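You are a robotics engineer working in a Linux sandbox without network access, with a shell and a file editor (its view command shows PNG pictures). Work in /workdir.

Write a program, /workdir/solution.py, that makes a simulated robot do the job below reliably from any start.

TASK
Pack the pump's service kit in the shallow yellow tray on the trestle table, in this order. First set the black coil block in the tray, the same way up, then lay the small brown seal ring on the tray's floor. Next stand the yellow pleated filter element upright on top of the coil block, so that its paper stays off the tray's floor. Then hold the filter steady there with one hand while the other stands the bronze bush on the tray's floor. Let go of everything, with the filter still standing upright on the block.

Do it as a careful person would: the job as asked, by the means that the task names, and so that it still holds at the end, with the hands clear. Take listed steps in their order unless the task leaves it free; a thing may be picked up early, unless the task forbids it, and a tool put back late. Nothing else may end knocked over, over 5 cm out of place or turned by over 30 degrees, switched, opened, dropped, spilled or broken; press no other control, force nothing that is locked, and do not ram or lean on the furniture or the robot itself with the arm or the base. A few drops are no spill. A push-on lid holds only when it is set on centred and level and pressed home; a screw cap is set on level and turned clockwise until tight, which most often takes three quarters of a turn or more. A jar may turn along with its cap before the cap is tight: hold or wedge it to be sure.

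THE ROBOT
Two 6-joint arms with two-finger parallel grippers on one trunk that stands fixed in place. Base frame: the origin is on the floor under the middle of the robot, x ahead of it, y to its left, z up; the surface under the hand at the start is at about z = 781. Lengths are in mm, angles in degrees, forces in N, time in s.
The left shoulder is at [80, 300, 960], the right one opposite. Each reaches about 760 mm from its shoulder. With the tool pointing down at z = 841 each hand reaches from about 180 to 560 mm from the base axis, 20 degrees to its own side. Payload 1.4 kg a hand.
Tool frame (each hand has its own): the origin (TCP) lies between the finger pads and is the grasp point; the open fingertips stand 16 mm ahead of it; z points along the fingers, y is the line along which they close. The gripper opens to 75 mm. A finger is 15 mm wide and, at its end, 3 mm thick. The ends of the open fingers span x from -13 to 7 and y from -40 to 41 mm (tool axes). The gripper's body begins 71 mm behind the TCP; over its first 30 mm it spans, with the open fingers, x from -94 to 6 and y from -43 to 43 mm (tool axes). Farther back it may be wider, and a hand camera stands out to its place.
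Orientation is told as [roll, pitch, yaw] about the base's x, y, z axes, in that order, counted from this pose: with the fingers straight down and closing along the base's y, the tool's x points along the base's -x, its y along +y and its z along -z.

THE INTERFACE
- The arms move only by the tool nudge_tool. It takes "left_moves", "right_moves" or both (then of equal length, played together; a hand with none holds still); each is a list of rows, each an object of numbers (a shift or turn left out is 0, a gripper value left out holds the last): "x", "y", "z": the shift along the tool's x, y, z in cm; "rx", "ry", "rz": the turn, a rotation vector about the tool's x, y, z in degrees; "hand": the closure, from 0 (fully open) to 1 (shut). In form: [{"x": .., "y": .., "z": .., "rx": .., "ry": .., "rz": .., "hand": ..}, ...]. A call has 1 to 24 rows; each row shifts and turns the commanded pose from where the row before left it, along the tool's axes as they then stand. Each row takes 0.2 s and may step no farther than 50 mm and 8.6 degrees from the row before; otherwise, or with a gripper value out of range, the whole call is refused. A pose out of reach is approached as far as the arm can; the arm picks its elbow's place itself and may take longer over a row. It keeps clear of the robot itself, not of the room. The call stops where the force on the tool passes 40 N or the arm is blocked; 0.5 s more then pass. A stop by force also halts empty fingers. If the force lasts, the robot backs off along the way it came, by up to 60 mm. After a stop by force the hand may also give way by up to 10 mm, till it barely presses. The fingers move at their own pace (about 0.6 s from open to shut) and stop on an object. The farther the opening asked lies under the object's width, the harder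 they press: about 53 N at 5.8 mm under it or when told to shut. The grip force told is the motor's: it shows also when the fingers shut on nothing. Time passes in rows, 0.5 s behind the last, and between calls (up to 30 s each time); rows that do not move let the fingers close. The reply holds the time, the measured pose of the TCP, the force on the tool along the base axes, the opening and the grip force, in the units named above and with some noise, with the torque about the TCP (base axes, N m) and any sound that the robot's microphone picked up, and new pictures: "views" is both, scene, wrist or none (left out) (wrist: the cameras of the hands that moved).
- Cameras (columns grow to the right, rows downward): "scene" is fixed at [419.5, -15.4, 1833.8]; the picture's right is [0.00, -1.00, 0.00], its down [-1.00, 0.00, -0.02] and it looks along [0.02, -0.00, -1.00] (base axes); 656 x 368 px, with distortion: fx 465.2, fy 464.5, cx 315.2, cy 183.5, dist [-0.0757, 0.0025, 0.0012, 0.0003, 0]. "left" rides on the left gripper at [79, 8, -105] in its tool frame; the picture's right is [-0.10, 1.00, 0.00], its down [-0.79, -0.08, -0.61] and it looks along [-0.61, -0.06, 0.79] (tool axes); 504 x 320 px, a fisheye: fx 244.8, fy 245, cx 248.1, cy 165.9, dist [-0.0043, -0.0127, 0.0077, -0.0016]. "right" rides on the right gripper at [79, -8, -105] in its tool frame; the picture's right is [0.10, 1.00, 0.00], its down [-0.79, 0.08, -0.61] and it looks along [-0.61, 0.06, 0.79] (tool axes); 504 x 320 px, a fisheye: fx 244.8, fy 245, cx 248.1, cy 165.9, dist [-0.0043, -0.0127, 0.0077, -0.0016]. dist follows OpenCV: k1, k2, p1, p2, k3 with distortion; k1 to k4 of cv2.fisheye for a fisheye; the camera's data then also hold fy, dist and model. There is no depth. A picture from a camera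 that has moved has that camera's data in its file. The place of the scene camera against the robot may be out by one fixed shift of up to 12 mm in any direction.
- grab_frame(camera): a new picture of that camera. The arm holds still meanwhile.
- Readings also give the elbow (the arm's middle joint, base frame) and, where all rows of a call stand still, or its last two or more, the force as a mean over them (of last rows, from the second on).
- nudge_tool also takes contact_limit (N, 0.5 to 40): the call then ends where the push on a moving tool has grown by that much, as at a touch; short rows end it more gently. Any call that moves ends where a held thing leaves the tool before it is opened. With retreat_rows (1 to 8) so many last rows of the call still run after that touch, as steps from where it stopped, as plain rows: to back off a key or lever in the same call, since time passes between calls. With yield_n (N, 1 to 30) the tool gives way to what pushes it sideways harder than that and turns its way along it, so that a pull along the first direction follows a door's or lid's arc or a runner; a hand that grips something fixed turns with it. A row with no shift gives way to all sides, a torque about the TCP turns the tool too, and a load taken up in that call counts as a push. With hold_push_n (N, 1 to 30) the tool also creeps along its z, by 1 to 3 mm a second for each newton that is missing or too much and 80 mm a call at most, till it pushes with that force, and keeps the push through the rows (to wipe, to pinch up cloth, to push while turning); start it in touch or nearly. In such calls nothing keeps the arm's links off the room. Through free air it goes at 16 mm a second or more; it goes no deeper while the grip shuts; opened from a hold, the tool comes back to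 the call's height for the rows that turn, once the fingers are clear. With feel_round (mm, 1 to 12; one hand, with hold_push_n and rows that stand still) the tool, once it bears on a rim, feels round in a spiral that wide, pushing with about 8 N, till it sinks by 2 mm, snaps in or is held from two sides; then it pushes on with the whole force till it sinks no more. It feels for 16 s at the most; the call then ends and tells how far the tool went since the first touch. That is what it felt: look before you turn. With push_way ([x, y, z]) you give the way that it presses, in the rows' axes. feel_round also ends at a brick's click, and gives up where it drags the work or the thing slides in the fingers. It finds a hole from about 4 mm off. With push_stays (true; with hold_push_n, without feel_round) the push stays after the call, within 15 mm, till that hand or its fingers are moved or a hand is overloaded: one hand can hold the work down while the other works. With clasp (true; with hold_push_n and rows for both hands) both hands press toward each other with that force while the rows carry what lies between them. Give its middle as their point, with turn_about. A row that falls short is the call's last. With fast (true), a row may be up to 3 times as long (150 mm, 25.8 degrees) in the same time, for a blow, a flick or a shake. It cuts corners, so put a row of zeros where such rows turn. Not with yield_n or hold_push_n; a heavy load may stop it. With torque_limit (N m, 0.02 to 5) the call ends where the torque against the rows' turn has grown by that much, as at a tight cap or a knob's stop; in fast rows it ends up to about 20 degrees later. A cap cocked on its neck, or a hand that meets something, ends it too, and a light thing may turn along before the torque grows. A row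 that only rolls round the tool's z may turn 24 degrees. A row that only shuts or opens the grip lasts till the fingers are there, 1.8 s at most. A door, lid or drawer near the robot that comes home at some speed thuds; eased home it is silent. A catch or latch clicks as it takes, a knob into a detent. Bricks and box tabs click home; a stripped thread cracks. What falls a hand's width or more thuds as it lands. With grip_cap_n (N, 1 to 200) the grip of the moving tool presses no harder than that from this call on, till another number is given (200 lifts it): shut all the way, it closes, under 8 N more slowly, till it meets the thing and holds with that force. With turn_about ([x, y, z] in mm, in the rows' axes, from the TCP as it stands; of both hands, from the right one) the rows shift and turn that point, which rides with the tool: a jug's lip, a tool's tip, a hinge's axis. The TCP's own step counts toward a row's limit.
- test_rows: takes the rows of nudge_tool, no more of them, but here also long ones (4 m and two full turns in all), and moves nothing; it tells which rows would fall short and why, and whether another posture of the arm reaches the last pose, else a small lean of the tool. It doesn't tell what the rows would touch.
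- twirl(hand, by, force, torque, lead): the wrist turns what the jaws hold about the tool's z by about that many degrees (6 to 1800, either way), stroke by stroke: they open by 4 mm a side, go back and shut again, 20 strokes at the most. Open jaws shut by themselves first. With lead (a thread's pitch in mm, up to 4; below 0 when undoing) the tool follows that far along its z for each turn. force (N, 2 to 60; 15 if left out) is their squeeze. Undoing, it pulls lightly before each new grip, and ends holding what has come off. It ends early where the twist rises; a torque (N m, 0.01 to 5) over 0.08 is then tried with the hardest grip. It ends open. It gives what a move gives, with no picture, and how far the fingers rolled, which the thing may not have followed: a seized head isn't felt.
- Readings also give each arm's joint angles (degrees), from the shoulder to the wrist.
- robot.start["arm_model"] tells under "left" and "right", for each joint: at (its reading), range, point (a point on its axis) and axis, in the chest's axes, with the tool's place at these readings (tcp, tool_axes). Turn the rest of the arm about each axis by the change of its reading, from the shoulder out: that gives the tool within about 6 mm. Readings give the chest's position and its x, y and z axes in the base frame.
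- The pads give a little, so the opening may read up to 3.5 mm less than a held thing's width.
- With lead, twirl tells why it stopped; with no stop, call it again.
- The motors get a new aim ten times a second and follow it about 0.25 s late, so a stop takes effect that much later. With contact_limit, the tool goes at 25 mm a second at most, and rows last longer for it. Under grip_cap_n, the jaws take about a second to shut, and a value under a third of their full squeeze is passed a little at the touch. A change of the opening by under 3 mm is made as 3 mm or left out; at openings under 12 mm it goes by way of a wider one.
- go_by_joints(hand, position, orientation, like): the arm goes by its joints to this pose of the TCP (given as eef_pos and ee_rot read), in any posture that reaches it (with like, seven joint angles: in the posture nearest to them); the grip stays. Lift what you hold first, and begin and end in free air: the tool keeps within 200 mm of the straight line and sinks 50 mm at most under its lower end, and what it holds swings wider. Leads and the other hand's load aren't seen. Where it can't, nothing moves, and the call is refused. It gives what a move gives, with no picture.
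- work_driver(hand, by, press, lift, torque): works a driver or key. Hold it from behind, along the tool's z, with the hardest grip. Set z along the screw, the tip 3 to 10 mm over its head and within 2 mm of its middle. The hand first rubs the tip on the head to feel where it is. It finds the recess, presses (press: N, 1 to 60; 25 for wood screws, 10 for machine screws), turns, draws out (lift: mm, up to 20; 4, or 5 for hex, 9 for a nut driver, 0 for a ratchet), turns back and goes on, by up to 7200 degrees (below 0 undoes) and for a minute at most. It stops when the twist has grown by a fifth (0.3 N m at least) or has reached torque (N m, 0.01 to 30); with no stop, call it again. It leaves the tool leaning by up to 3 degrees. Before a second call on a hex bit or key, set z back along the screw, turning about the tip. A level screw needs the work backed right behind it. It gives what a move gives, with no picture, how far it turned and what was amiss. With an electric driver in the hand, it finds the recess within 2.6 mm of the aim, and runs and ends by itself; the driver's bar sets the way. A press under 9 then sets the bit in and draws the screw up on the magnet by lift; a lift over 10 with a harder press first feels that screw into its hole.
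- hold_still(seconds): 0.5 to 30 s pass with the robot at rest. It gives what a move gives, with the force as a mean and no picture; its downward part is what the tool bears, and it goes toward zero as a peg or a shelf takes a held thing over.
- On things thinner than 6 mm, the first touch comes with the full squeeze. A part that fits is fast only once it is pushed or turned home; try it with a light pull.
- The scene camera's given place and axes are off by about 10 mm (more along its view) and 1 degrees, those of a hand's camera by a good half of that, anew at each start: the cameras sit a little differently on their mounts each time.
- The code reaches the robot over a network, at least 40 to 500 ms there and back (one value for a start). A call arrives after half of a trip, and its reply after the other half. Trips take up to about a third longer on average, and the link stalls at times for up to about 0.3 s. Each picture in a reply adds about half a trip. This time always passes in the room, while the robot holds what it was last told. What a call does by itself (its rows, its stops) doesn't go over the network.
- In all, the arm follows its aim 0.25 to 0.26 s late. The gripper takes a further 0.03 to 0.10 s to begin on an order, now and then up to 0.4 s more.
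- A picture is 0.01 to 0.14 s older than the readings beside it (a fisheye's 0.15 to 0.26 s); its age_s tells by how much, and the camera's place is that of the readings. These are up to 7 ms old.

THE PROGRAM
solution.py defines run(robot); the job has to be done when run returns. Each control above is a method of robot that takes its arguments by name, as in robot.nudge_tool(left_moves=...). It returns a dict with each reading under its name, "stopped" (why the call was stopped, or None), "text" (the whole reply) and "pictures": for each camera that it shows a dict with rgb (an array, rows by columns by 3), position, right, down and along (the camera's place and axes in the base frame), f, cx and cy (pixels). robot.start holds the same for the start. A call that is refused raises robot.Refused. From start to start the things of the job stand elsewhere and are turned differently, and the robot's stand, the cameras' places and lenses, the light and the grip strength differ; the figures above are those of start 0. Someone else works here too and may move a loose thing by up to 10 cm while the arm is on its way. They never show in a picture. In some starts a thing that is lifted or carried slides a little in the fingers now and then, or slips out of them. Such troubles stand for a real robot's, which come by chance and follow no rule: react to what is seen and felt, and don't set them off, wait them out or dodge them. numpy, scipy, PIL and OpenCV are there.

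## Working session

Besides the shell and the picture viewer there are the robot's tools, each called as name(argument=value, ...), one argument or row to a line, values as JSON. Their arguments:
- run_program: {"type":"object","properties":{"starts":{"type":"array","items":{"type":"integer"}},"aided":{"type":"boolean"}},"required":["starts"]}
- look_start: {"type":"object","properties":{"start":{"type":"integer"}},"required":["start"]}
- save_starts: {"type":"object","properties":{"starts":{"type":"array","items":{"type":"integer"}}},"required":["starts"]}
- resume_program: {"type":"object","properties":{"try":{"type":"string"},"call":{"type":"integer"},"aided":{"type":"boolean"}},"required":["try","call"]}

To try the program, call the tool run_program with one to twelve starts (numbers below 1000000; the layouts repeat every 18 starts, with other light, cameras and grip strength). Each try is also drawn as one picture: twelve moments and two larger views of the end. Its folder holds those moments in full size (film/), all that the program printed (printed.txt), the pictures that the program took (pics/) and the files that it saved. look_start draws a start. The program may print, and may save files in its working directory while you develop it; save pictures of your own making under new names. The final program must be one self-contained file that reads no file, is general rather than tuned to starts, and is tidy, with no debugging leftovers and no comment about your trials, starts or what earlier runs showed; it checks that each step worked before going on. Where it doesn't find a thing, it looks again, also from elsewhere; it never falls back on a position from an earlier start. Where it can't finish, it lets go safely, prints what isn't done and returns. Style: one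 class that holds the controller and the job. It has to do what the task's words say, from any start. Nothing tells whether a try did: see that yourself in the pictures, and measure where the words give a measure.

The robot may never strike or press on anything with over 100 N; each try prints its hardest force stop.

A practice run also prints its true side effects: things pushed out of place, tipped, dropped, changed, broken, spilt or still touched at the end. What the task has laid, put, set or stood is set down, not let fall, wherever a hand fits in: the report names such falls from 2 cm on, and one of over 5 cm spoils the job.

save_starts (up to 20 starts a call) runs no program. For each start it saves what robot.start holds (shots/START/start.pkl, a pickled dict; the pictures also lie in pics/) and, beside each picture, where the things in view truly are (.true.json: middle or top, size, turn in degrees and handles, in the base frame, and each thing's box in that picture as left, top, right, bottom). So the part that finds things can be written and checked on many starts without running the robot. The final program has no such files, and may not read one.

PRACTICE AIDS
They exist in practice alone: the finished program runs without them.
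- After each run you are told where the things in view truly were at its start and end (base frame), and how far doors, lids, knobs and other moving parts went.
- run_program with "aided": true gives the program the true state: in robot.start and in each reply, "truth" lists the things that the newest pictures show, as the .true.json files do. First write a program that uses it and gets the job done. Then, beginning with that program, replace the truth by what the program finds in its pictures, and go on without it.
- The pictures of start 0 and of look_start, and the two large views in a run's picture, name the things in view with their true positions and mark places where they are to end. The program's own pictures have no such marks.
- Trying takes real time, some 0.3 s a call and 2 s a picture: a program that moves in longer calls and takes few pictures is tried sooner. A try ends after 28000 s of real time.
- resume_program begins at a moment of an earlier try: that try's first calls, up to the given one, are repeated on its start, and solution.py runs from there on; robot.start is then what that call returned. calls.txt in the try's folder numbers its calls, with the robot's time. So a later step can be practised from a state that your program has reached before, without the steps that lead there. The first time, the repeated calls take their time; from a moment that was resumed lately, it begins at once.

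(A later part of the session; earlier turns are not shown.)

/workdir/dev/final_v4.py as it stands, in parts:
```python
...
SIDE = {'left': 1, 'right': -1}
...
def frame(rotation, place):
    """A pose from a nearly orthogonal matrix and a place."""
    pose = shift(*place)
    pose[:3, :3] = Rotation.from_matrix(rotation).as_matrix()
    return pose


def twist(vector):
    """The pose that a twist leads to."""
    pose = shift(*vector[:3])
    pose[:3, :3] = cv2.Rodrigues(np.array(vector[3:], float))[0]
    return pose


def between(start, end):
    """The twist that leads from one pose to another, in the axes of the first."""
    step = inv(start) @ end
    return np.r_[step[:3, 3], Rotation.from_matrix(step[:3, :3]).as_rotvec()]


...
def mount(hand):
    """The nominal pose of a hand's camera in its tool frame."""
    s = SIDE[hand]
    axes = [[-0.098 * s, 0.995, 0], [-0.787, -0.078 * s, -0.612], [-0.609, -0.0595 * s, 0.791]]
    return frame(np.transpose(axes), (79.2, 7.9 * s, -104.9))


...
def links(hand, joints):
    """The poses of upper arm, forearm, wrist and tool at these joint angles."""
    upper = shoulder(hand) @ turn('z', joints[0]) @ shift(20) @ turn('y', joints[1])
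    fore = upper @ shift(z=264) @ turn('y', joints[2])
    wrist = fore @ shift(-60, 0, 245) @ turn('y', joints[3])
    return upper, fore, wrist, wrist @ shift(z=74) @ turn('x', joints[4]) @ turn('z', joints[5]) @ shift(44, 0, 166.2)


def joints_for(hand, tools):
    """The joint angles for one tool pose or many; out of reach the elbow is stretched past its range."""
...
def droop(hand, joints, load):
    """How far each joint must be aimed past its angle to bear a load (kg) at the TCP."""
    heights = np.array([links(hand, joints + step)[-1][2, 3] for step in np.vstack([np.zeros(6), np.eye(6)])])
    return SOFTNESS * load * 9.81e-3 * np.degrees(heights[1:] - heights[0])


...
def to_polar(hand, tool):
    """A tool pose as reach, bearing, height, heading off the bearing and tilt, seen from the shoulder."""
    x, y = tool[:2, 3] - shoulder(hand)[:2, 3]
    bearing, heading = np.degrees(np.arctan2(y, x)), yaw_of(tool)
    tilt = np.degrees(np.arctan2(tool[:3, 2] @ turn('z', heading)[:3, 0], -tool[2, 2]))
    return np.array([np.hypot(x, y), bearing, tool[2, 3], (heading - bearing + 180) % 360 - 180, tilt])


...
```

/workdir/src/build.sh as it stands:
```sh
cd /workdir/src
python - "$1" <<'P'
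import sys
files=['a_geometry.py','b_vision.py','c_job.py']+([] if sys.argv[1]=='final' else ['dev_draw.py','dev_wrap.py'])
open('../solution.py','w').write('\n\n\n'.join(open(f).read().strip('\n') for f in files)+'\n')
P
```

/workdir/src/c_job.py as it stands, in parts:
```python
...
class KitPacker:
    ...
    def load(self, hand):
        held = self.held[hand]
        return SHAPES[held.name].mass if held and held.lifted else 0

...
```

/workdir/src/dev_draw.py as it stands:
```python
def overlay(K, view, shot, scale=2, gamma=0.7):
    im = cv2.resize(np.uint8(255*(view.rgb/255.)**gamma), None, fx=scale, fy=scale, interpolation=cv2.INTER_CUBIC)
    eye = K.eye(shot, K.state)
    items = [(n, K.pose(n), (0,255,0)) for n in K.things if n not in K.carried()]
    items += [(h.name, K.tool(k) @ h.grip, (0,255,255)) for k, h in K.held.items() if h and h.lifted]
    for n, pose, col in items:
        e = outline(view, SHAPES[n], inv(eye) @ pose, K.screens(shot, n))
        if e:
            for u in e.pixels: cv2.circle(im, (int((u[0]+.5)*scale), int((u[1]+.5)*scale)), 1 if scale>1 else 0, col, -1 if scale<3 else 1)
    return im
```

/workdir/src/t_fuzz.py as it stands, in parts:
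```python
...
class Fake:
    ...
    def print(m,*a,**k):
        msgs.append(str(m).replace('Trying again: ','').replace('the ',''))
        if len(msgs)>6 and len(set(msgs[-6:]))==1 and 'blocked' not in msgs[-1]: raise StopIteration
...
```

View /workdir/runs/015_start400/film.png

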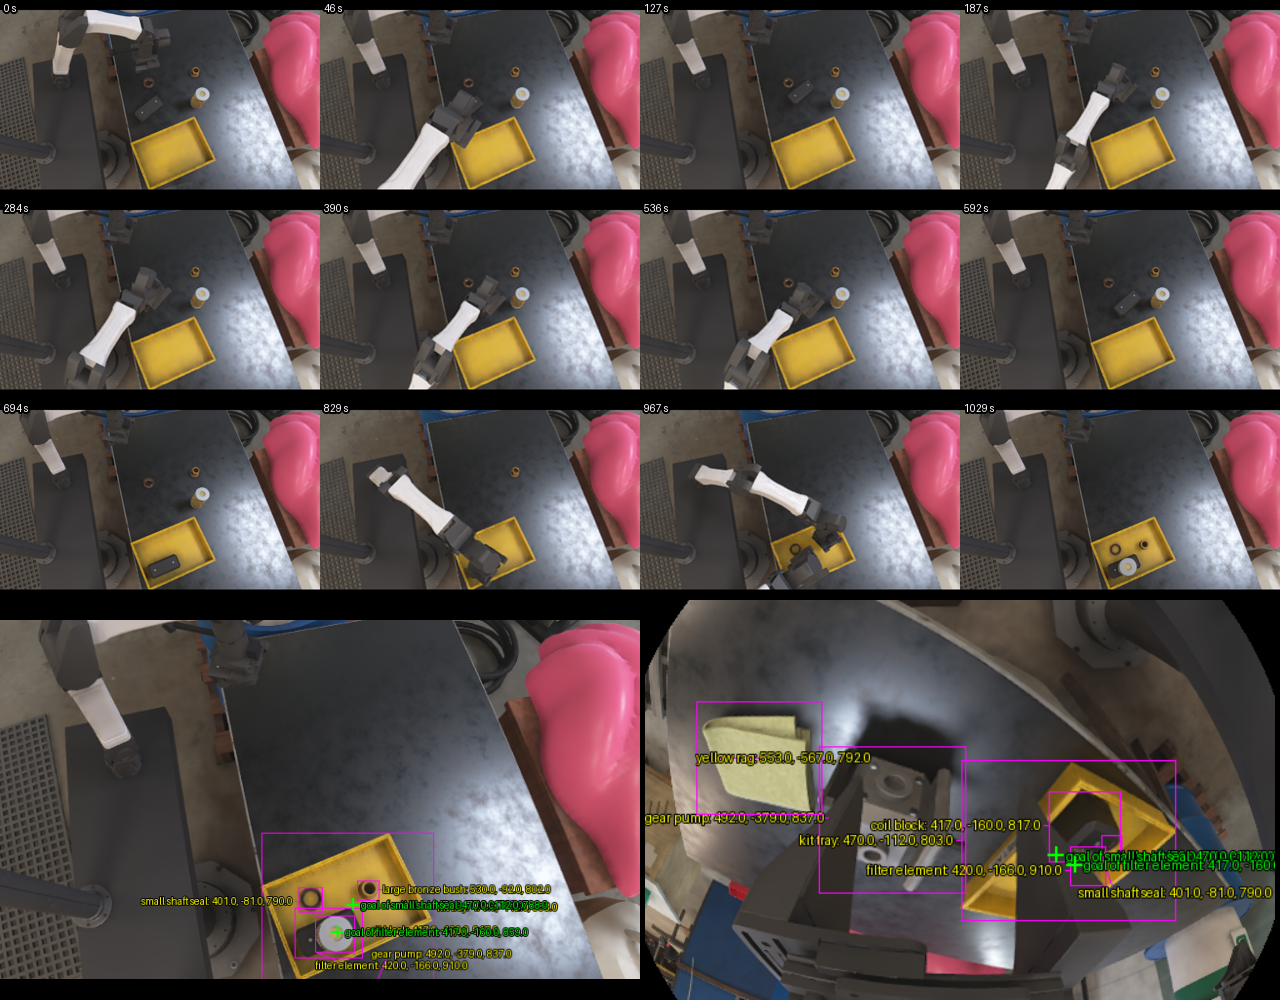

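```bash
cd /workdir/src; bash build.sh; cat dev_wrap.py; cat brief.sh
```

```text
# ================= DEV WRAPPER =================
import pickle, time, traceback, builtins
NAMES={'kit tray':TRAY,'coil block':BLOCK,'small shaft seal':RING,'filter element':FILTER,'large bronze bush':BUSH}
OUT=[None]; SAVE=[True]
def say(*a):
    builtins.print(*a,file=OUT[0],flush=True)
def print(*a):
    builtins.print(*a); say('PRINT',*a)
np.set_printoptions(precision=1,suppress=True,linewidth=200)
def pack(r):
    r=dict(r)
    if r.get('pictures'): r['pictures']={c:{**p,'rgb':cv2.imencode('.png',p['rgb'])[1]} for c,p in r['pictures'].items()}
    return r
class Tap:
    def __init__(s,robot):
        s.robot=robot; s.start=robot.start; s.Refused=robot.Refused; s.log=[('start',{},pack(robot.start))]; s.truth={}; s.n=0; s.note(robot.start)
    def note(s,r):
        s.last=r
        for t in r.get('truth') or []:
            if t['name'] in NAMES:
                n=NAMES[t['name']]
                if n in s.truth and norm(np.array(t['centre'])-s.truth[n]['centre'])>6: say('      TRUTH moved',n,s.truth[n]['centre'],'->',t['centre'],'tilt',t.get('tilt'))
                s.truth[n]=t
    def __getattr__(s,name):
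        def call(**kw):
            s.n+=1
            if s.n>560: raise ValueError('dev cap on calls')
            try: r=getattr(s.robot,name)(**kw)
            except s.Refused as e:
                s.log.append((name,kw,str(e))); say('   REFUSED',name,e); raise
            s.log.append((name,kw,pack(r))); s.note(r)
            if name=='nudge_tool':
                h='left' if 'left_moves' in kw else 'right'; rows=kw[h+'_moves']
                say('    #%d t%.0f %s %d rows'%(s.n,r['time'],h[0],len(rows)),np.array(r[h+'_eef_pos']),'F',np.array(r.get(h+'_mean force',r[h+'_force'])),'op',r[h+'_opening'],r[h+'_finger_force'],{k:v for k,v in kw.items() if 'moves' not in k} or '','STOP '+str(r['stopped']) if r['stopped'] else '',
                    *[l for l in r['text'].split('\n') if not l.startswith(('left_','right_','time','chest','stopped')) and 'joints allow' not in l])
            return r
        return call
class Dev(KitPacker):
    def err(s,n,T):
        t=s.robot.truth.get(n)
        if not t: return ''
        c=apply(T,SHAPES[n].middle[None])[0]
        return 'err%s'%(c-t['centre'])+('' if SHAPES[n].round else ' yaw%.1f'%((yaw_of(T)-t['yaw']+90)%180-90))+(' TILT %s'%t['tilt'] if t.get('tilt') else '')
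    def record(s,shot,thing,fit):
        n=[k for k,v in s.things.items() if v is thing]; s.scores.append('%s %.2f'%(n[0][:4] if n else 'fing',fit.score)); super().record(shot,thing,fit)
    def look_at_hand(s,view,shot):
        held=s.held[shot.camera]; g=held.grip.copy() if held else None
        super().look_at_hand(view,shot)
        if held and held.lifted:
            d=between(g,held.grip); say('      in hand: change',d[:3],np.degrees(d[3:]),s.err(held.name,s.tool(shot.camera)@held.grip),'tilt %.1f'%np.degrees(np.arccos((s.tool(shot.camera)@held.grip)[2,2])))
    def screens(s,shot,name):
        s.shot=shot; return super().screens(shot,name)
    def look(s,camera,*wanted):
        s.scores=[]; t0=time.process_time(); old={n:t for n,t in s.things.items()}
        seen=super().look(camera,*wanted)
        say('    #%d look %s want %s: %s  (%.1fs)'%(s.robot.n,camera,[w[:4] for w in wanted],', '.join(s.scores),time.process_time()-t0))
        for n in s.things:
            if n in seen and (n in wanted or old.get(n) is not s.things[n]): say('       ',n,s.pose(n)[:3,3],'NEW' if old.get(n) is not s.things[n] else '',s.err(n,s.pose(n)))
        if SAVE[0]:
            view=Record(camera=camera,**s.robot.last['pictures'][camera])
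            cv2.imwrite('v%03d_%s.jpg'%(s.robot.n,camera),overlay(s,view,s.shot)[...,::-1])
        return seen
    def grasp(s,hand,name,*a,**k):
        say('GRASP',hand,name); super().grasp(hand,name,*a,**k); say('  gripped at',to_polar(hand,s.tool(hand)),'TCP in part',inv(s.held[hand].grip)[:3,3])
    def set_down(s,hand,*a,**k):
        say('SET DOWN',hand); super().set_down(hand,*a,**k); T=s.tool(hand)@s.held[hand].grip; say('  down at',to_polar(hand,s.tool(hand)),'part',T[:3,3],'in tray',(inv(s.pose(TRAY))@T)[:3,3])
    def move(s,hand,path,*a,**k):
        super().move(hand,path,*a,**k); T=s.tool(hand); say('         miss',T[:3,3]-path[-1][:3,3],np.degrees(between(path[-1],T)[3:]))
    def let_go(s,hand):
        say('LET GO',hand); super().let_go(hand)
    def plan(s,name,*a):
        t0=time.process_time(); leg=super().plan(name,*a); say('PLAN',name,a,leg.hand,'relay' if leg.relay is not None else '','(%.1fs)'%(time.process_time()-t0)); return leg
def run(robot):
    OUT[0]=open('out.txt','w'); tap=Tap(robot)
    try: Dev(tap).run()
    except Exception:
        say(traceback.format_exc()); builtins.print(traceback.format_exc())
    finally: pickle.dump(tap.log,open('log.pkl','wb'))
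grep -E "^(PLAN|PRINT|GRASP|Traceback|  gripped|  down)|STOP|REFUSED|in hand|out of reach" $1/out.txt | cut -c1-190
```

run_program(
  starts=[400,409,399],
  aided=true,
)

```text
start 400: the program ran to its end; ended at 492 s after 186 calls; force stops 0; side effects: none; picture: runs/016_start400/film.png
truly, at the start (base frame, mm): coil block middle [415.0, 100.0, 813.0], turned -153.0 degrees; kit tray middle [470.0, -112.0, 803.0], turned 9.0 degrees; small shaft seal middle [446.0, 238.0, 786.0], turned -56.0 degrees; filter element middle [648.0, 89.0, 841.0], turned -64.0 degrees; large bronze bush middle [685.0, 241.0, 798.0], turned -58.0 degrees; gear pump middle [492.0, -379.0, 837.0], turned -80.0 degrees; yellow rag middle [553.0, -567.0, 792.0], its own corners [[471.0, -515.0, 784.0], [470.0, -527.0, 789.0], [457.0, -537.0, 791.0], [475.0, -513.0, 801.0]], 28% lying open
truly, at the end (base frame, mm): coil block middle [419.0, -158.0, 817.0], turned -171.0 degrees; kit tray middle [470.0, -112.0, 803.0], turned 9.0 degrees; small shaft seal middle [402.0, -84.0, 790.0], turned -125.0 degrees; filter element middle [420.0, -161.0, 910.0], turned -97.0 degrees; large bronze bush middle [530.0, -90.0, 802.0], turned -120.0 degrees; gear pump middle [492.0, -379.0, 837.0], turned -80.0 degrees; yellow rag middle [553.0, -567.0, 792.0], its own corners [[471.0, -515.0, 784.0], [470.0, -527.0, 789.0], [457.0, -537.0, 791.0], [475.0, -513.0, 801.0]], 28% lying open
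The kit is packed.

start 409: the program ran to its end; ended at 554 s after 219 calls; force stops 0; side effects: none; picture: runs/016_start409/film.png
truly, at the start (base frame, mm): coil block middle [437.0, 28.0, 813.0], turned 175.0 degrees; kit tray middle [506.0, -149.0, 803.0], turned 6.0 degrees; small shaft seal middle [534.0, 289.0, 786.0], turned 174.0 degrees; filter element middle [687.0, 47.0, 841.0], turned 51.0 degrees; large bronze bush middle [544.0, 172.0, 798.0], turned 41.0 degrees; gear pump middle [542.0, -379.0, 837.0], turned -80.0 degrees; yellow rag middle [603.0, -567.0, 792.0], its own corners [[521.0, -515.0, 784.0], [520.0, -527.0, 789.0], [507.0, -537.0, 791.0], [525.0, -513.0, 801.0]], 28% lying open
truly, at the end (base frame, mm): coil block middle [569.0, -181.0, 817.0], turned -174.0 degrees; kit tray middle [506.0, -149.0, 803.0], turned 6.0 degrees; small shaft seal middle [499.0, -96.0, 790.0], turned -171.0 degrees; filter element middle [575.0, -184.0, 910.0], turned 8.0 degrees; large bronze bush middle [418.0, -118.0, 802.0], turned -44.0 degrees; gear pump middle [542.0, -379.0, 837.0], turned -80.0 degrees; yellow rag middle [603.0, -567.0, 792.0], its own corners [[521.0, -515.0, 784.0], [520.0, -527.0, 789.0], [507.0, -537.0, 791.0], [525.0, -513.0, 801.0]], 28% lying open
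The kit is packed.

start 399: the program ran to its end; ended at 615 s after 266 calls; force stops 0; side effects: none; picture: runs/016_start399/film.png
truly, at the start (base frame, mm): coil block middle [424.0, 92.0, 813.0], turned -47.0 degrees; kit tray middle [504.0, -148.0, 803.0], turned 179.0 degrees; small shaft seal middle [615.0, 296.0, 786.0], turned 94.0 degrees; filter element middle [577.0, 87.0, 841.0], turned 165.0 degrees; large bronze bush middle [762.0, 222.0, 798.0], turned 13.0 degrees; gear pump middle [542.0, -379.0, 837.0], turned -80.0 degrees; yellow rag middle [603.0, -567.0, 792.0], its own corners [[521.0, -515.0, 784.0], [520.0, -527.0, 789.0], [507.0, -537.0, 791.0], [525.0, -513.0, 801.0]], 28% lying open
truly, at the end (base frame, mm): coil block middle [447.0, -109.0, 817.0], turned -1.0 degrees; kit tray middle [504.0, -148.0, 803.0], turned 179.0 degrees; small shaft seal middle [504.0, -189.0, 790.0], turned -21.0 degrees; filter element middle [453.0, -115.0, 910.0], turned 141.0 degrees; large bronze bush middle [605.0, -166.0, 802.0], turned -69.0 degrees; gear pump middle [542.0, -379.0, 837.0], turned -80.0 degrees; yellow rag middle [603.0, -567.0, 792.0], its own corners [[521.0, -515.0, 784.0], [520.0, -527.0, 789.0], [507.0, -537.0, 791.0], [525.0, -513.0, 801.0]], 28% lying open
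The kit is packed.
```

```bash
cd /workdir/runs/015_start400; ls pics | grep png | tr '\n' ' '; cat pics/$(ls pics | grep json | sed -n 20p); echo; awk '$3!="" && $1>=36 && $1<=240 {printf "%s:%s%s ", $1,$2,($4=="grab_frame"?"G":"")}' calls.txt; cat printed.txt
```

```text
000_left.png 000_right.png 000_scene.png 007_scene.png 011_left.png 013_left.png 017_left.png 024_right.png 028_right.png 031_right.png 036_scene.png 040_right.png 045_right.png 051_scene.png 055_right.png 057_right.png 060_right.png 063_right.png 072_right.png 075_scene.png 076_right.png 080_right.png 089_right.png 095_scene.png 098_right.png 101_right.png 105_right.png 109_right.png 121_right.png 128_right.png 130_scene.png 131_right.png 133_right.png 141_right.png 146_scene.png 149_right.png 151_right.png 155_right.png 157_right.png 166_scene.png 167_right.png 170_right.png 181_right.png 186_scene.png 187_scene.png 190_right.png 192_right.png 195_right.png 198_right.png 206_scene.png 207_right.png 210_right.png 218_right.png 222_scene.png 223_scene.png 226_right.png 228_right.png 230_right.png 232_right.png 240_scene.png 241_right.png 243_right.png 251_right.png 256_scene.png 257_scene.png 260_left.png 262_left.png 264_left.png 266_left.png 271_left.png 274_left.png 276_scene.png 278_left.png 282_left.png 293_left.png 298_scene.png 301_left.png 303_left.png 305_left.png 308_left.png 314_left.png 317_left.png 319_scene.png 320_left.png 323_left.png 331_left.png 335_scene.png 338_left.png 340_left.png 342_left.png 344_left.png 348_left.png 353_scene.png 354_left.png 356_left.png 363_left.png 368_scene.png 372_right.png 374_right.png 376_right.png 383_left.png 385_left.png 387_left.png 389_left.png 396_left.png 399_left.png 402_scene.png 403_left.png 407_left.png 415_left.png 422_right.png 427_scene.png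 {"position": [350.7, -166.5, 1740.3], "right": [0.9688, -0.2479, 0.0], "down": [-0.2343, -0.916, -0.3257], "along": [0.0807, 0.3156, -0.9455], "f": 436.5, "cx": 315.2, "cy": 183.5, "fy": 435.7, "dist": [-0.0757, 0.0025, 0.0012, 0.0003, 0], "model": "radial", "age_s": 0.017}
36:127.1 37:127.6G 38:135.0 39:137.4 40:137.9G 41:141.6 42:142.0G 43:145.3 44:145.7G 45:149.2 46:151.4 47:151.9G 48:155.3 49:157.3 50:163.0 51:164.9 52:168.3 53:170.4 54:170.8G 55:173.9 56:174.3G 57:175.3G 58:178.8 59:180.5 60:182.6 61:183.0G 62:186.6 63:188.1 64:189.6 65:193.6 66:195.7 67:198.7 68:199.2G 69:203.0 70:208.9 71:211.3 72:213.0 73:213.4G 74:221.1 75:223.4 76:223.8G 77:227.6 78:228.0G 79:230.8 80:233.4 81:235.3 82:235.8G 83:240.0 84:242.2 85:242.6G 86:245.9 87:248.6 88:250.8 89:252.7 90:259.0 91:262.4 92:265.6 93:267.9 94:270.5 95:271.0G 96:274.8 97:278.3 98:281.5 99:283.9 100:286.5 101:286.9G 102:289.9 103:290.3G 104:291.6G 105:295.7 106:296.1G 107:300.0 108:301.8 109:303.5 110:307.1 111:309.2 112:312.1 113:312.5G 114:316.6 115:322.3 116:324.1 117:324.5G 118:332.0 119:333.7 120:334.3G 121:338.3 122:338.7G 123:342.4 124:344.3 125:344.7G 126:349.2 127:349.6G 128:352.9 129:354.7 130:356.6 131:362.5 132:365.1 133:367.1 134:369.0 135:369.4G 136:371.2G 137:375.2 138:377.3 139:377.8G 140:381.1 141:383.4 142:385.2 143:389.7 144:391.4 145:393.2 146:396.6 147:399.1 148:402.1 149:402.6G 150:407.5 151:413.3 152:415.1 153:415.5G 154:419.7G 155:427.1 156:428.9 157:429.3G 158:433.7 159:434.1G 160:438.0 161:440.0 162:440.5G 163:445.1 164:445.5G 165:449.2 166:451.7 167:453.7 168:459.6 169:462.3 170:464.2 171:466.2 172:466.6G 173:468.1G 174:471.7 175:474.2 176:474.6G 177:477.8 178:479.9 179:482.3 180:486.3 181:488.5 182:491.4 183:491.8G 184:496.3 185:502.1 186:503.8 187:504.3G 188:507.4G 189:515.3 190:517.0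 191:517.5G 192:522.3 193:522.8G 194:526.8 195:527.3G 196:531.4 197:531.8G 198:535.6 199:537.6 200:543.8 201:546.5 202:548.6 203:550.5 204:550.9G 205:553.0G 206:557.0 207:557.4G 208:560.9 209:564.0 210:565.8 211:567.6 212:571.1 213:573.3 214:576.3 215:576.7G 216:581.3 217:587.1 218:589.0 219:589.5G 220:592.2G 221:600.9 222:602.3 223:602.8G 224:607.3 225:607.8G 226:612.3 227:612.8G 228:617.2 229:617.7G 230:621.6 231:623.5 232:628.3 233:628.8G 234:632.3 235:636.7 236:637.2G 237:641.1 238:641.5G 239:645.3 240:645.7G Trying again: the coil block has moved.
Trying again: stopped in row 2 (right hand): the arm was blocked; the commanded pose is now the measured one.
Trying again: stopped in row 24 (right hand): the arm was blocked; the commanded pose is now the measured one.
Trying again: stopped in row 8 (right hand): the arm was blocked; the commanded pose is now the measured one.
Trying again: stopped in row 9 (right hand): the arm was blocked; the commanded pose is now the measured one.
Trying again: stopped in row 22 (right hand): the arm was blocked; the commanded pose is now the measured one.
Trying again: stopped in row 22 (right hand): the arm was blocked; the commanded pose is now the measured one.
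Trying again: stopped in row 24 (right hand): the arm was blocked; the commanded pose is now the measured one.
The kit is packed.
```

```bash
cd /workdir/runs/015_start400; python - <<'P'
import cv2,json,numpy as np,glob
fs=sorted(glob.glob('pics/*.png'))
sel=[f for f in fs if 55<=int(f[5:8])<=133]
ims=[]
for f in sel:
    j=json.load(open(f[:-4]+'.json'))
    print(f,j['position'],j['along'])
    im=cv2.resize(cv2.imread(f),(378,240)); im=np.clip(255*(im/255.)**0.7,0,255).astype(np.uint8)
    cv2.putText(im,f[5:-4],(4,16),0,0.55,(0,255,0),2); ims.append(im)
while len(ims)%4: ims.append(ims[0]*0)
cv2.imwrite('/tmp/m400.png',np.vstack([np.hstack(ims[i:i+4]) for i in range(0,len(ims),4)]))
P
```

```text
pics/055_right.png [336.4, 63.0, 995.6] [0.8251, 0.534, -0.1845]
pics/057_right.png [340.5, 71.4, 893.3] [0.8358, 0.523, -0.1672]
pics/060_right.png [359.8, 79.1, 865.0] [0.8292, 0.5283, -0.1823]
pics/063_right.png [378.3, 86.6, 848.1] [0.8295, 0.5317, -0.1714]
pics/072_right.png [387.4, 92.3, 925.7] [0.8347, 0.5346, -0.1319]
pics/075_scene.png [350.7, -166.5, 1740.3] [0.0807, 0.3156, -0.9455]
pics/076_right.png [384.5, 90.9, 870.5] [0.8289, 0.5315, -0.1741]
pics/080_right.png [387.1, 91.6, 868.4] [0.8157, 0.5154, -0.2629]
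pics/089_right.png [348.7, 73.4, 903.2] [0.8211, 0.5126, -0.2509]
pics/095_scene.png [350.7, -166.5, 1740.3] [0.0807, 0.3156, -0.9455]
pics/098_right.png [334.5, 66.7, 984.3] [0.8426, 0.5342, -0.0677]
pics/101_right.png [341.2, 75.2, 874.0] [0.844, 0.5335, -0.0542]
pics/105_right.png [363.6, 83.1, 849.7] [0.8424, 0.5344, -0.0689]
pics/109_right.png [379.5, 90.9, 832.8] [0.8464, 0.5273, -0.0746]
pics/121_right.png [384.5, 93.0, 902.4] [0.8505, 0.5242, -0.0412]
pics/128_right.png [401.2, 23.2, 928.3] [0.8057, 0.5535, -0.2111]
pics/130_scene.png [350.7, -166.5, 1740.3] [0.0807, 0.3156, -0.9455]
pics/131_right.png [401.8, 25.0, 886.6] [0.7984, 0.552, -0.2404]
pics/133_right.png [403.1, 27.2, 869.3] [0.789, 0.5558, -0.2618]
```

View /tmp/m400.png

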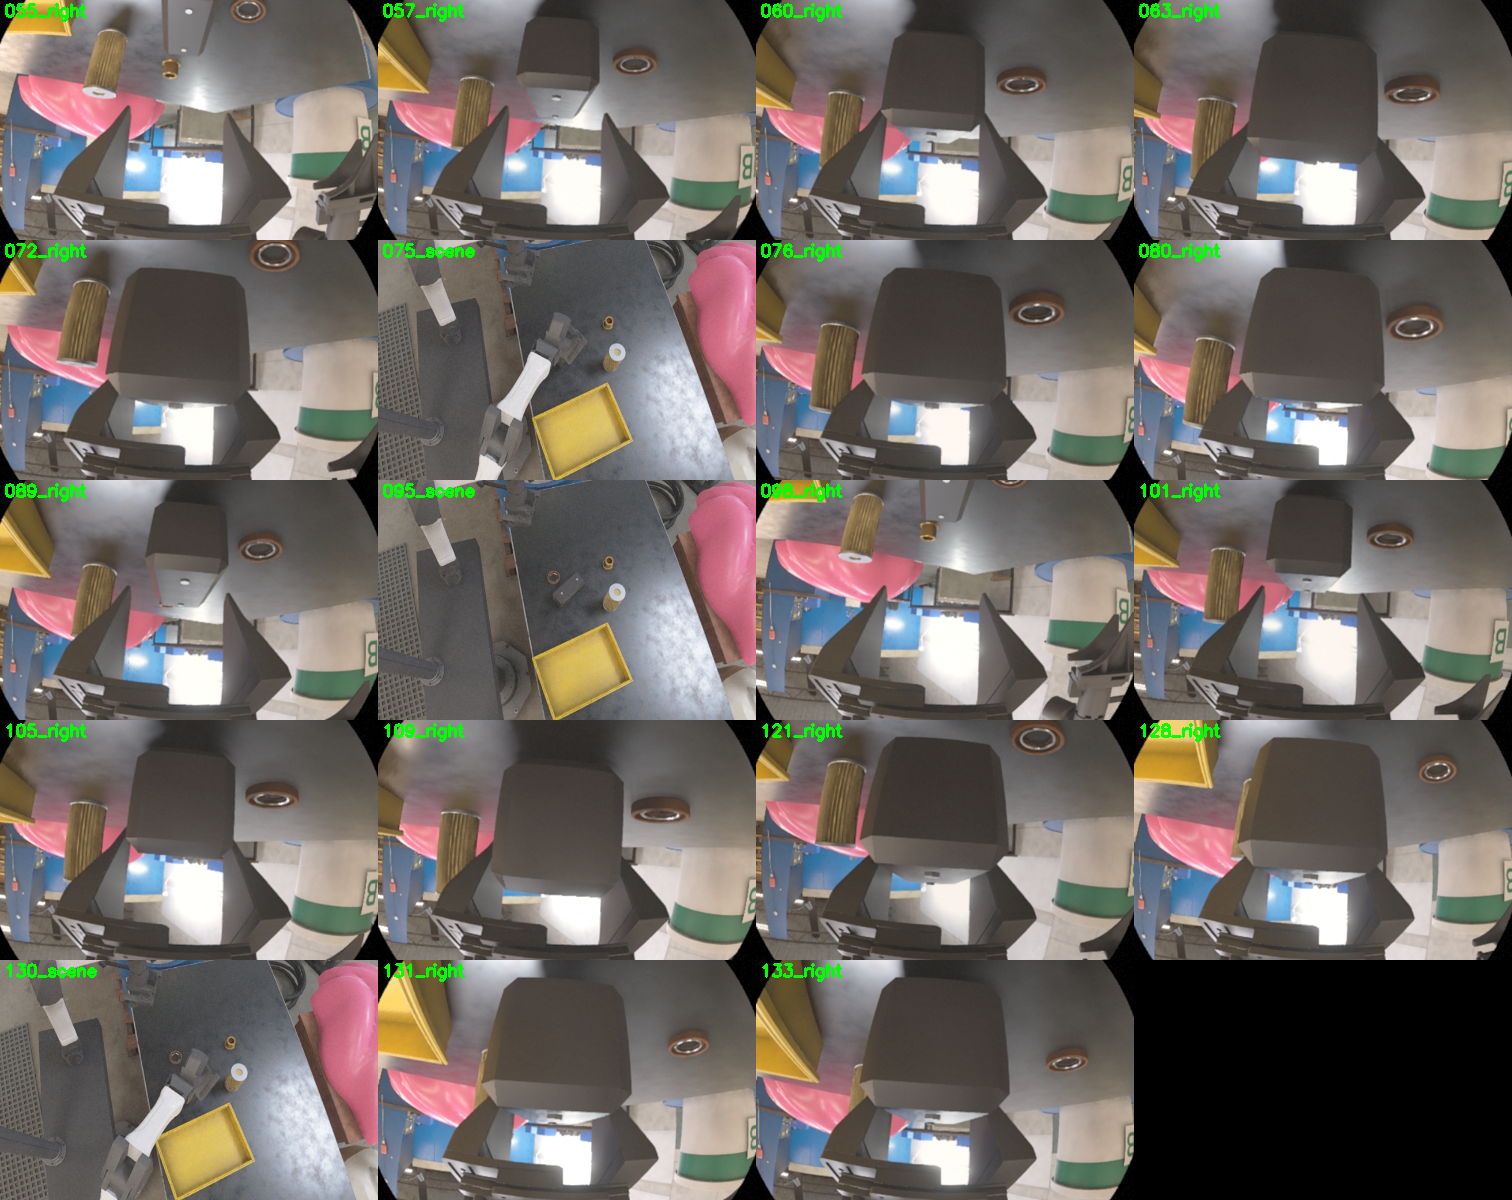

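```bash
cd /workdir/runs; grep -c "blocked" */out.txt | grep -v ":0"; grep -l blocked */printed.txt | tr '\n' ' '; echo; for d in $(grep -l "PRINT.*blocked" 01*/out.txt 00[5-9]*/out.txt); do echo == $d; grep -B7 "PRINT.*blocked" $d | cut -c1-220 | head -40; done
```

```text
008_start47/out.txt:5
008_start47/printed.txt 010_start219/printed.txt 015_start399/printed.txt 015_start400/printed.txt 015_start409/printed.txt 
== 008_start47/out.txt
    #44 t139 r 4 rows [399.5  97.5 830.9] F [ 1.7  1.6 -1.8] op 75.0 0.2  
         miss [-0.6  0.6 -1. ] [-0.1  0.1  0.2]
    #45 look right want ['coil']: filt 0.67, coil 0.63, bush 0.56  (1.8s)
        coil block [398.8  84.1 781. ]  err[-5.2 -1.9  0.5] yaw-0.4
    #46 t142 r 4 rows [400.1  97.3 831. ] F [-0.7 -0.5 -0.5] op 60.0 53.3 {'grip_cap_n': 200} 
  gripped at [512.4  48.7 818.8  29.8  38. ] TCP in part [ 0.6 -0.  37.8]
    #47 t146 r 11 rows [399.8  97.2 830.8] F [ 2.4  1.9 -8.3] op 60.0 53.1  STOP stopped in row 11 (right hand): the arm was blocked; the commanded pose is now the measured one stops so far: 1
PRINT Trying again: stopped in row 11 (right hand): the arm was blocked; the commanded pose is now the measured one.
--
         miss [-0.3  1.   1.4] [-0.2 -0.1  0.3]
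      in hand: change [ 0. -0.  0.] [ 0. -0. -0.] err[-5.5 -2.9 -0. ] yaw-0.6 tilt 0.4
    #64 look right want []: filt 0.71, bush 0.45  (1.4s)
      TRUTH moved coil block [404.0, 88.0, 825.0] -> [404.0, 87.0, 815.0] tilt 0
    #65 t176 r 8 rows [403.5  98.1 834.7] F [ 0.4  0.6 -8.3] op 60.0 52.7   stops so far: 2
         miss [-0.2 -0.2  0.8] [ 0.  -0.2  0.2]
    #66 t178 r 4 rows [400.5  96.6 830.7] F [ 1.   0.6 -6.2] op 60.0 53.3  STOP stopped in row 4 (right hand): the arm was blocked; the commanded pose is now the measured one stops so far: 3
PRINT Trying again: stopped in row 4 (right hand): the arm was blocked; the commanded pose is now the measured one.
```

```bash
cd /workdir/runs; grep -B3 -A2 "STOP.*blocked" 008_start47/out.txt | cut -c1-200; cat 008_start47/solution.py | grep -n "def droop" -A8; python - <<'P'
import pickle
L=pickle.load(open('/workdir/runs/008_start47/log.pkl','rb'))
for i in (47,66):
    print(L[i][1]); print(L[i][2]['text'])
P
```

```text
        coil block [398.8  84.1 781. ]  err[-5.2 -1.9  0.5] yaw-0.4
    #46 t142 r 4 rows [400.1  97.3 831. ] F [-0.7 -0.5 -0.5] op 60.0 53.3 {'grip_cap_n': 200} 
  gripped at [512.4  48.7 818.8  29.8  38. ] TCP in part [ 0.6 -0.  37.8]
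    #47 t146 r 11 rows [399.8  97.2 830.8] F [ 2.4  1.9 -8.3] op 60.0 53.1  STOP stopped in row 11 (right hand): the arm was blocked; the commanded pose is now the measured one stops so far: 1
PRINT Trying again: stopped in row 11 (right hand): the arm was blocked; the commanded pose is now the measured one.
SET DOWN right
--
    #55 t159 r 8 rows [403.1  97.7 833.4] F [-1.7 -1.4 -8.5] op 60.0 52.4   stops so far: 1
         miss [-0.3  0.4  0.6] [-0.2  0.   0. ]
    #56 t160 r 4 rows [403.3  97.8 833.3] F [ 0.8  1.  -7.2] op 60.0 52.9   stops so far: 1
    #57 t162 r 4 rows [401.2  97.3 830.6] F [-1.1 -1.1 -4.9] op 60.0 52.9  STOP stopped in row 4 (right hand): the arm was blocked; the commanded pose is now the measured one stops so far: 2
SET DOWN right
      TRUTH moved coil block [404.0, 86.0, 814.0] -> [390.0, 67.0, 828.0] tilt 5
--
      TRUTH moved coil block [404.0, 88.0, 825.0] -> [404.0, 87.0, 815.0] tilt 0
    #65 t176 r 8 rows [403.5  98.1 834.7] F [ 0.4  0.6 -8.3] op 60.0 52.7   stops so far: 2
         miss [-0.2 -0.2  0.8] [ 0.  -0.2  0.2]
    #66 t178 r 4 rows [400.5  96.6 830.7] F [ 1.   0.6 -6.2] op 60.0 53.3  STOP stopped in row 4 (right hand): the arm was blocked; the commanded pose is now the measured one stops so far: 3
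PRINT Trying again: stopped in row 4 (right hand): the arm was blocked; the commanded pose is now the measured one.
SET DOWN right
304:def droop(hand, joints, load):
305-    """How far each joint must be aimed past its angle to bear a load (kg) at the TCP."""
306-    heights = np.array([links(hand, joints + step)[-1][2, 3] for step in np.vstack([np.zeros(6), np.eye(6)])])
307-    return SOFTNESS * load * 9.81e-3 * np.degrees(heights[1:] - heights[0])
308-
309-
310-def tool_pose(place, heading, tilt):
311-    """Fingers down, then tilted forward along the heading, closing along a level line."""
312-    return shift(*place) @ turn('z', heading) @ turn('y', 180 - tilt)
{'right_moves': [{'x': -0.726140653142022, 'y': -0.22032105822204356, 'z': -0.2413773574649724, 'rx': 0.45701323196076116, 'ry': -1.1810217403574998, 'rz': -0.5577567415834523}, {'x': -0.7287549221769722, 'y': -0.2292613356753634, 'z': -0.2245888441253328, 'rx': 0.45701323196075766, 'ry': -1.1810217403574914, 'rz': -0.5577567415834539}, {'x': -0.7309353832021543, 'y': -0.23809055394259532, 'z': -0.2076800405546578, 'rx': 0.45701323196075955, 'ry': -1.1810217403574936, 'rz': -0.5577567415834535}, {'x': -0.7326807644795394, 'y': -0.2468035634462808, 'z': -0.19066080868978474, 'rx': 0.45701323196075977, 'ry': -1.181021740357493, 'rz': -0.5577567415834545}, {'x': -0.7339900480281927, 'y': -0.25539528238690534, 'z': -0.17354107487411738, 'rx': 0.45701323196075805, 'ry': -1.1810217403574974, 'rz': -0.5577567415834552}, {'x': -0.7348624702179449, 'y': -0.2638606997067939, 'z': -0.15633082406806126, 'rx': 0.4570132319607583, 'ry': -1.1810217403575012, 'rz': -0.5577567415834527}, {'x': -0.7352975222148984, 'y': -0.27219487801280023, 'z': -0.13904009402538123, 'rx': 0.45701323196075766, 'ry': -1.1810217403574905, 'rz':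 -0.5577567415834552}, {'x': -0.7352949502781712, 'y': -0.2803929564559553, 'z': -0.12167896943882398, 'rx': 0.45701323196075777, 'ry': -1.1810217403574976, 'rz': -0.5577567415834522}, {'x': -0.7348547559077929, 'y': -0.2884501535665095, 'z': -0.104257576058194, 'rx': 0.45701323196076243, 'ry': -1.181021740357496, 'rz': -0.5577567415834538}, {}, {}]}
time: 145.6
left_eef_pos: [330.7, 413.8, 977.1]
left_ee_rot: [2.4, -4.6, -28.7]
left_force: [-0.4, -0.6, 0.0]
left_mean force: [0.86, 0.17, -0.28]
left_ft_torque: [0.01, -0.01, 0.0]
left_opening: 75.0
left_finger_force: 0.0
left_joint angles: [-17.5, 6.5, 0.0, 97.8, 70.8, 88.3, -46.1]
left_elbow: [108.1, 314.9, 1222.1]
right_eef_pos: [399.8, 97.2, 830.8]
right_ee_rot: [-3.7, -41.5, 83.4]
right_force: [-0.7, -0.7, 0.2]
right_mean force: [2.36, 1.86, -8.33]
right_ft_torque: [0.1, 0.17, 0.03]
right_opening: 60.0
right_finger_force: 53.1
right_joint angles: [45.1, 39.5, 0.0, 92.7, 10.9, 69.0, -29.7]
right_elbow: [193.0, -167.0, 1164.2]
right joints allow a turn about the tool's z of: [150.0, -90.0]
chest position: [0.2, -0.0, 960.0]
chest axes: [[1.0, 0.0, -0.0001], [0.0, 1.0, 0.0], [0.0001, 0.0, 1.0]]
stops so far: 1
stopped in row 11 (right hand): the arm was blocked; the commanded pose is now the measured one
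{'right_moves': [{'x': 0.11228999953192442, 'y': 0.018970524663461674, 'z': 0.10070161999673814, 'rx': -0.0004746589426913911, 'ry': 0.00025029611340206547, 'rz': 0.00044411994163675596}, {'x': 0.1122897066570431, 'y': 0.018968820013628828, 'z': 0.10070226768559679, 'rx': -0.000474658942689003, 'ry': 0.0002502961133989178, 'rz': 0.0004441199416369695}, {}, {}]}
time: 177.9
left_eef_pos: [330.7, 413.8, 977.1]
left_ee_rot: [2.4, -4.6, -28.7]
left_force: [-0.5, 0.3, -0.1]
left_mean force: [0.09, 0.08, 0.1]
left_ft_torque: [-0.02, 0.02, 0.0]
left_opening: 75.0
left_finger_force: 0.0
left_joint angles: [-17.5, 6.5, 0.0, 97.8, 70.8, 88.3, -46.1]
left_elbow: [108.1, 314.9, 1222.1]
right_eef_pos: [400.5, 96.6, 830.7]
right_ee_rot: [-3.4, -41.4, 82.8]
right_force: [-1.1, 0.3, -0.7]
right_mean force: [0.97, 0.57, -6.17]
right_ft_torque: [-0.08, 0.29, 0.07]
right_opening: 60.0
right_finger_force: 53.3
right_joint angles: [45.1, 39.6, 0.0, 92.5, 11.1, 69.1, -29.4]
right_elbow: [193.1, -167.1, 1163.0]
right joints allow a turn about the tool's z of: [150.0, -90.0]
chest position: [0.2, -0.0, 960.0]
chest axes: [[1.0, 0.0, -0.0001], [0.0, 1.0, 0.0], [0.0001, 0.0, 1.0]]
stops so far: 3
stopped in row 4 (right hand): the arm was blocked; the commanded pose is now the measured one
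```

```bash
cd /workdir/src; cat > t_lead.py <<'P'
import sys,glob,pickle,json
sys.path.insert(0,'/workdir/dev')
from final_v4 import *
np.set_printoptions(precision=1,suppress=True,linewidth=200)
def mp(r,h):
    R=Rotation.from_euler('xyz',r[h+'_ee_rot'],degrees=True).as_matrix()
    return frame(R@np.diag([-1,1,-1]),r[h+'_eef_pos'])
out=[]
for f in sorted(glob.glob('/workdir/runs/00[7-9]*/log.pkl')+glob.glob('/workdir/runs/01*/log.pkl')):
    L=pickle.load(open(f,'rb'))
    cmd={h:mp(L[0][2],h) for h in SIDE}
    best=None
    for i,(n,kw,r) in enumerate(L[1:],1):
        if n!='nudge_tool' or isinstance(r,str): continue
        h='left' if 'left_moves' in kw else 'right'
        for row in kw[h+'_moves']:
            cmd[h]=cmd[h]@twist(np.r_[[10*row.get(k,0) for k in 'xyz'],np.radians([row.get(k,0) for k in ('rx','ry','rz')])])
        m=mp(r,h); d=between(m,cmd[h]); dj=joints_for(h,cmd[h])-joints_for(h,m)
        rec=(norm(d[:3]),np.degrees(norm(d[3:])),f.split('/')[-2],i,dj,r['stopped'])
        if r['stopped']:
            if 'blocked' in r['stopped']: print('BLOCKED',rec)
            cmd[h]=m
        elif best is None or rec[0]>best[0]: best=rec
    if best: out.append(best)
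out.sort(key=lambda r:-r[0])
for r in out[:25]: print('%.1f %.1f'%r[:2],*r[2:5])
print(np.percentile([r[0] for r in out],[10,50,90]))
for d,ns in (('015_start400',(63,72,109,121,128,133,157,198,232,241)),):
    for n in ns:
        j=json.load(open(f'/workdir/runs/{d}/pics/{n:03d}_right.json'))
        T=frame(np.transpose([j['right'],j['down'],j['along']]),j['position'])@inv(mount('right'))
        q=joints_for('right',T); dq=droop('right',q,1.1); dd=between(T,links('right',q+dq)[-1])
        print(n,to_polar('right',T),q,dq,'%.1f %.1f'%(norm(dd[:3]),np.degrees(norm(dd[3:]))))
P
export OMP_NUM_THREADS=1; python t_lead.py
```

```text
BLOCKED (np.float64(81.65218654428627), np.float64(13.334548528185667), '008_start47', 47, array([ 0.1, -4.2, -2.4, -6.6, -2. ,  0.1]), 'stopped in row 11 (right hand): the arm was blocked; the commanded pose is now the measured one')
BLOCKED (np.float64(66.51048136515605), np.float64(12.08561065532543), '008_start47', 57, array([-0.1, -2.4, -2. , -7.5, -1.7, -0.1]), 'stopped in row 4 (right hand): the arm was blocked; the commanded pose is now the measured one')
BLOCKED (np.float64(72.50298980615099), np.float64(12.799670781182384), '008_start47', 66, array([-0.1, -2.9, -2.2, -7.4, -1.9, -0.3]), 'stopped in row 4 (right hand): the arm was blocked; the commanded pose is now the measured one')
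114.6 16.9 007_start19 55 [-0.  -6.4 -3.3 -7.3  0.1  0.1]
99.1 14.3 007_start29 48 [-0.1 -5.5 -3.5 -5.3  1.3 -0.2]
97.3 15.3 007_start28 46 [ 0.  -5.7 -3.  -6.6 -1.4  0.1]
96.7 14.1 007_start21 47 [ 0.1 -5.7 -3.5 -4.4 -3.6  0.1]
96.1 15.2 014_start315 37 [ 0.  -5.6 -3.  -6.6  1.   0.1]
94.4 15.0 014_start27 38 [-0.1 -5.6 -2.8 -6.6  0.9 -0.2]
94.2 14.9 007_start27 38 [-0.2 -5.4 -3.2 -6.3  0.7 -0. ]
93.9 14.3 014_start111 66 [-0.2 -5.4 -2.8 -5.8 -4.1  0.4]
93.7 13.4 014_start219 54 [-0.1 -5.7 -3.5 -4.1 -3.   0.2]
93.2 13.6 008_start39 47 [ 0.1 -5.2 -3.8 -4.2 -3.3 -0.1]
92.5 13.2 013_start219 48 [ 0.1 -5.2 -4.  -3.5 -3.7  0.1]
92.3 15.6 013_start111 56 [-0.  -4.5 -3.5 -7.7  1.3 -0.2]
90.6 13.4 008_start40 38 [-0.  -5.8 -3.4 -4.3  0.7  0. ]
89.6 13.5 012_start102 42 [ 0.1 -5.6 -3.3 -4.5  1.5  0. ]
88.9 13.3 013_start102 39 [ 0.  -6.1 -2.7 -4.4  1.5  0.1]
87.0 13.3 008_start47 48 [ 0.1 -5.  -3.6 -4.6 -1.4  0. ]
87.0 12.9 007_start30 37 [ 0.1 -5.7 -3.1 -4.   1.3  0. ]
86.9 13.1 007_start23 38 [ 0.1 -6.  -2.5 -4.3 -1.5 -0.2]
84.6 14.4 012_start219 42 [-0.  -4.3 -3.3 -6.7  1.   0.1]
84.2 14.4 012_start111 39 [-0.1 -4.3 -3.2 -6.8  1.2 -0.1]
83.9 14.5 013_start21 40 [-0.1 -4.4 -3.1 -6.9  1.3  0.1]
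83.9 14.3 016_start399 40 [ 0.  -4.5 -3.1 -6.7  1.4  0. ]
83.5 14.2 014_start21 39 [-0.1 -4.3 -3.3 -6.5  1.2 -0.2]
83.3 14.2 013_start39 41 [-0.1 -4.2 -3.2 -6.8  1.  -0.1]
80.2 12.2 008_start54 42 [ 0.1 -5.1 -3.4 -3.5 -1.6 -0.2]
[58.4 80.2 94.8]
63 [625.3  46.9 824.3 -17.6  42.5] [49.5 62.6 52.3 24.5 13.9 14.9] [ 0.  -5.5 -2.8 -7.4  1.4 -0. ] 108.8 15.8
72 [636.5  46.6 907.1 -17.5  44.8] [49.2 62.3 35.2 39.5 13.9 14.6] [ 0.  -5.6 -2.9 -8.   1.4  0. ] 109.9 16.5
109 [630.5  46.9 821.7 -18.3  48.2] [50.3 60.  61.1 13.  16.7 14.2] [ 0.  -5.6 -2.9 -8.5  1.7 -0. ] 116.4 17.0
121 [635.6  46.6 895.7 -18.4  50. ] [49.9 55.1 54.5 22.5 16.4 14.4] [ 0.  -5.6 -3.  -8.9  1.6  0. ] 117.4 17.6
128 [597.2  41.5 899.3 -10.7  40.2] [42.8 51.2 55.7 33.5  7.2  9.6] [ 0.  -5.3 -2.8 -7.2  0.7  0. ] 99.4 15.3
133 [599.8  41.9 833.6 -10.3  37.2] [43.  57.9 56.9 28.5  6.7  9.4] [ 0.  -5.3 -2.7 -6.6  0.7  0. ] 98.4 14.5
157 [589.2  42.  824.  -10.1  36.4] [43.2 56.2 62.  25.9  6.9  9.1] [ 0.  -5.2 -2.6 -6.4  0.7  0. ] 95.8 14.2
198 [593.5  42.1 824.1 -10.9  36.5] [43.4 57.5 59.6 27.1  7.3  9.9] [ 0.  -5.2 -2.6 -6.4  0.8  0. ] 96.5 14.3
232 [593.3  41.9 825.5 -10.9  42.9] [43.6 52.2 72.4 13.2  8.7  9.3] [ 0.  -5.2 -2.7 -7.8  0.9  0. ] 105.3 15.8
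241 [600.   41.9 843.2 -10.1  42.8] [43.5 52.5 67.6 17.8  8.2  8.5] [ 0.  -5.3 -2.8 -7.8  0.9  0. ] 105.8 15.9
```

resume_program(
  try="015_start400",
  call=36,
  aided=true,
)

```text
start 400: the program ran to its end; ended at 746 s after 219 calls; force stops 0; side effects: none; picture: runs/017_start400/film.png
truly, at the start (base frame, mm): coil block middle [415.0, 100.0, 813.0], turned -153.0 degrees; kit tray middle [470.0, -112.0, 803.0], turned 9.0 degrees; small shaft seal middle [446.0, 238.0, 786.0], turned -56.0 degrees; filter element middle [648.0, 89.0, 841.0], turned -64.0 degrees; large bronze bush middle [685.0, 241.0, 798.0], turned -58.0 degrees; gear pump middle [492.0, -379.0, 837.0], turned -80.0 degrees; yellow rag middle [553.0, -567.0, 792.0], its own corners [[471.0, -515.0, 784.0], [470.0, -527.0, 789.0], [457.0, -537.0, 791.0], [475.0, -513.0, 801.0]], 28% lying open
truly, at the end (base frame, mm): coil block middle [419.0, -160.0, 817.0], turned -171.0 degrees; kit tray middle [470.0, -112.0, 803.0], turned 9.0 degrees; small shaft seal middle [404.0, -84.0, 790.0], turned -124.0 degrees; filter element middle [422.0, -165.0, 910.0], turned -96.0 degrees; large bronze bush middle [529.0, -91.0, 802.0], turned -122.0 degrees; gear pump middle [492.0, -379.0, 837.0], turned -80.0 degrees; yellow rag middle [553.0, -567.0, 792.0], its own corners [[471.0, -515.0, 784.0], [470.0, -527.0, 789.0], [457.0, -537.0, 791.0], [475.0, -513.0, 801.0]], 28% lying open
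Trying again: stopped in row 24 (right hand): the arm was blocked; the commanded pose is now the measured one.
Trying again: stopped in row 6 (right hand): the arm was blocked; the commanded pose is now the measured one.
The kit is packed.
```

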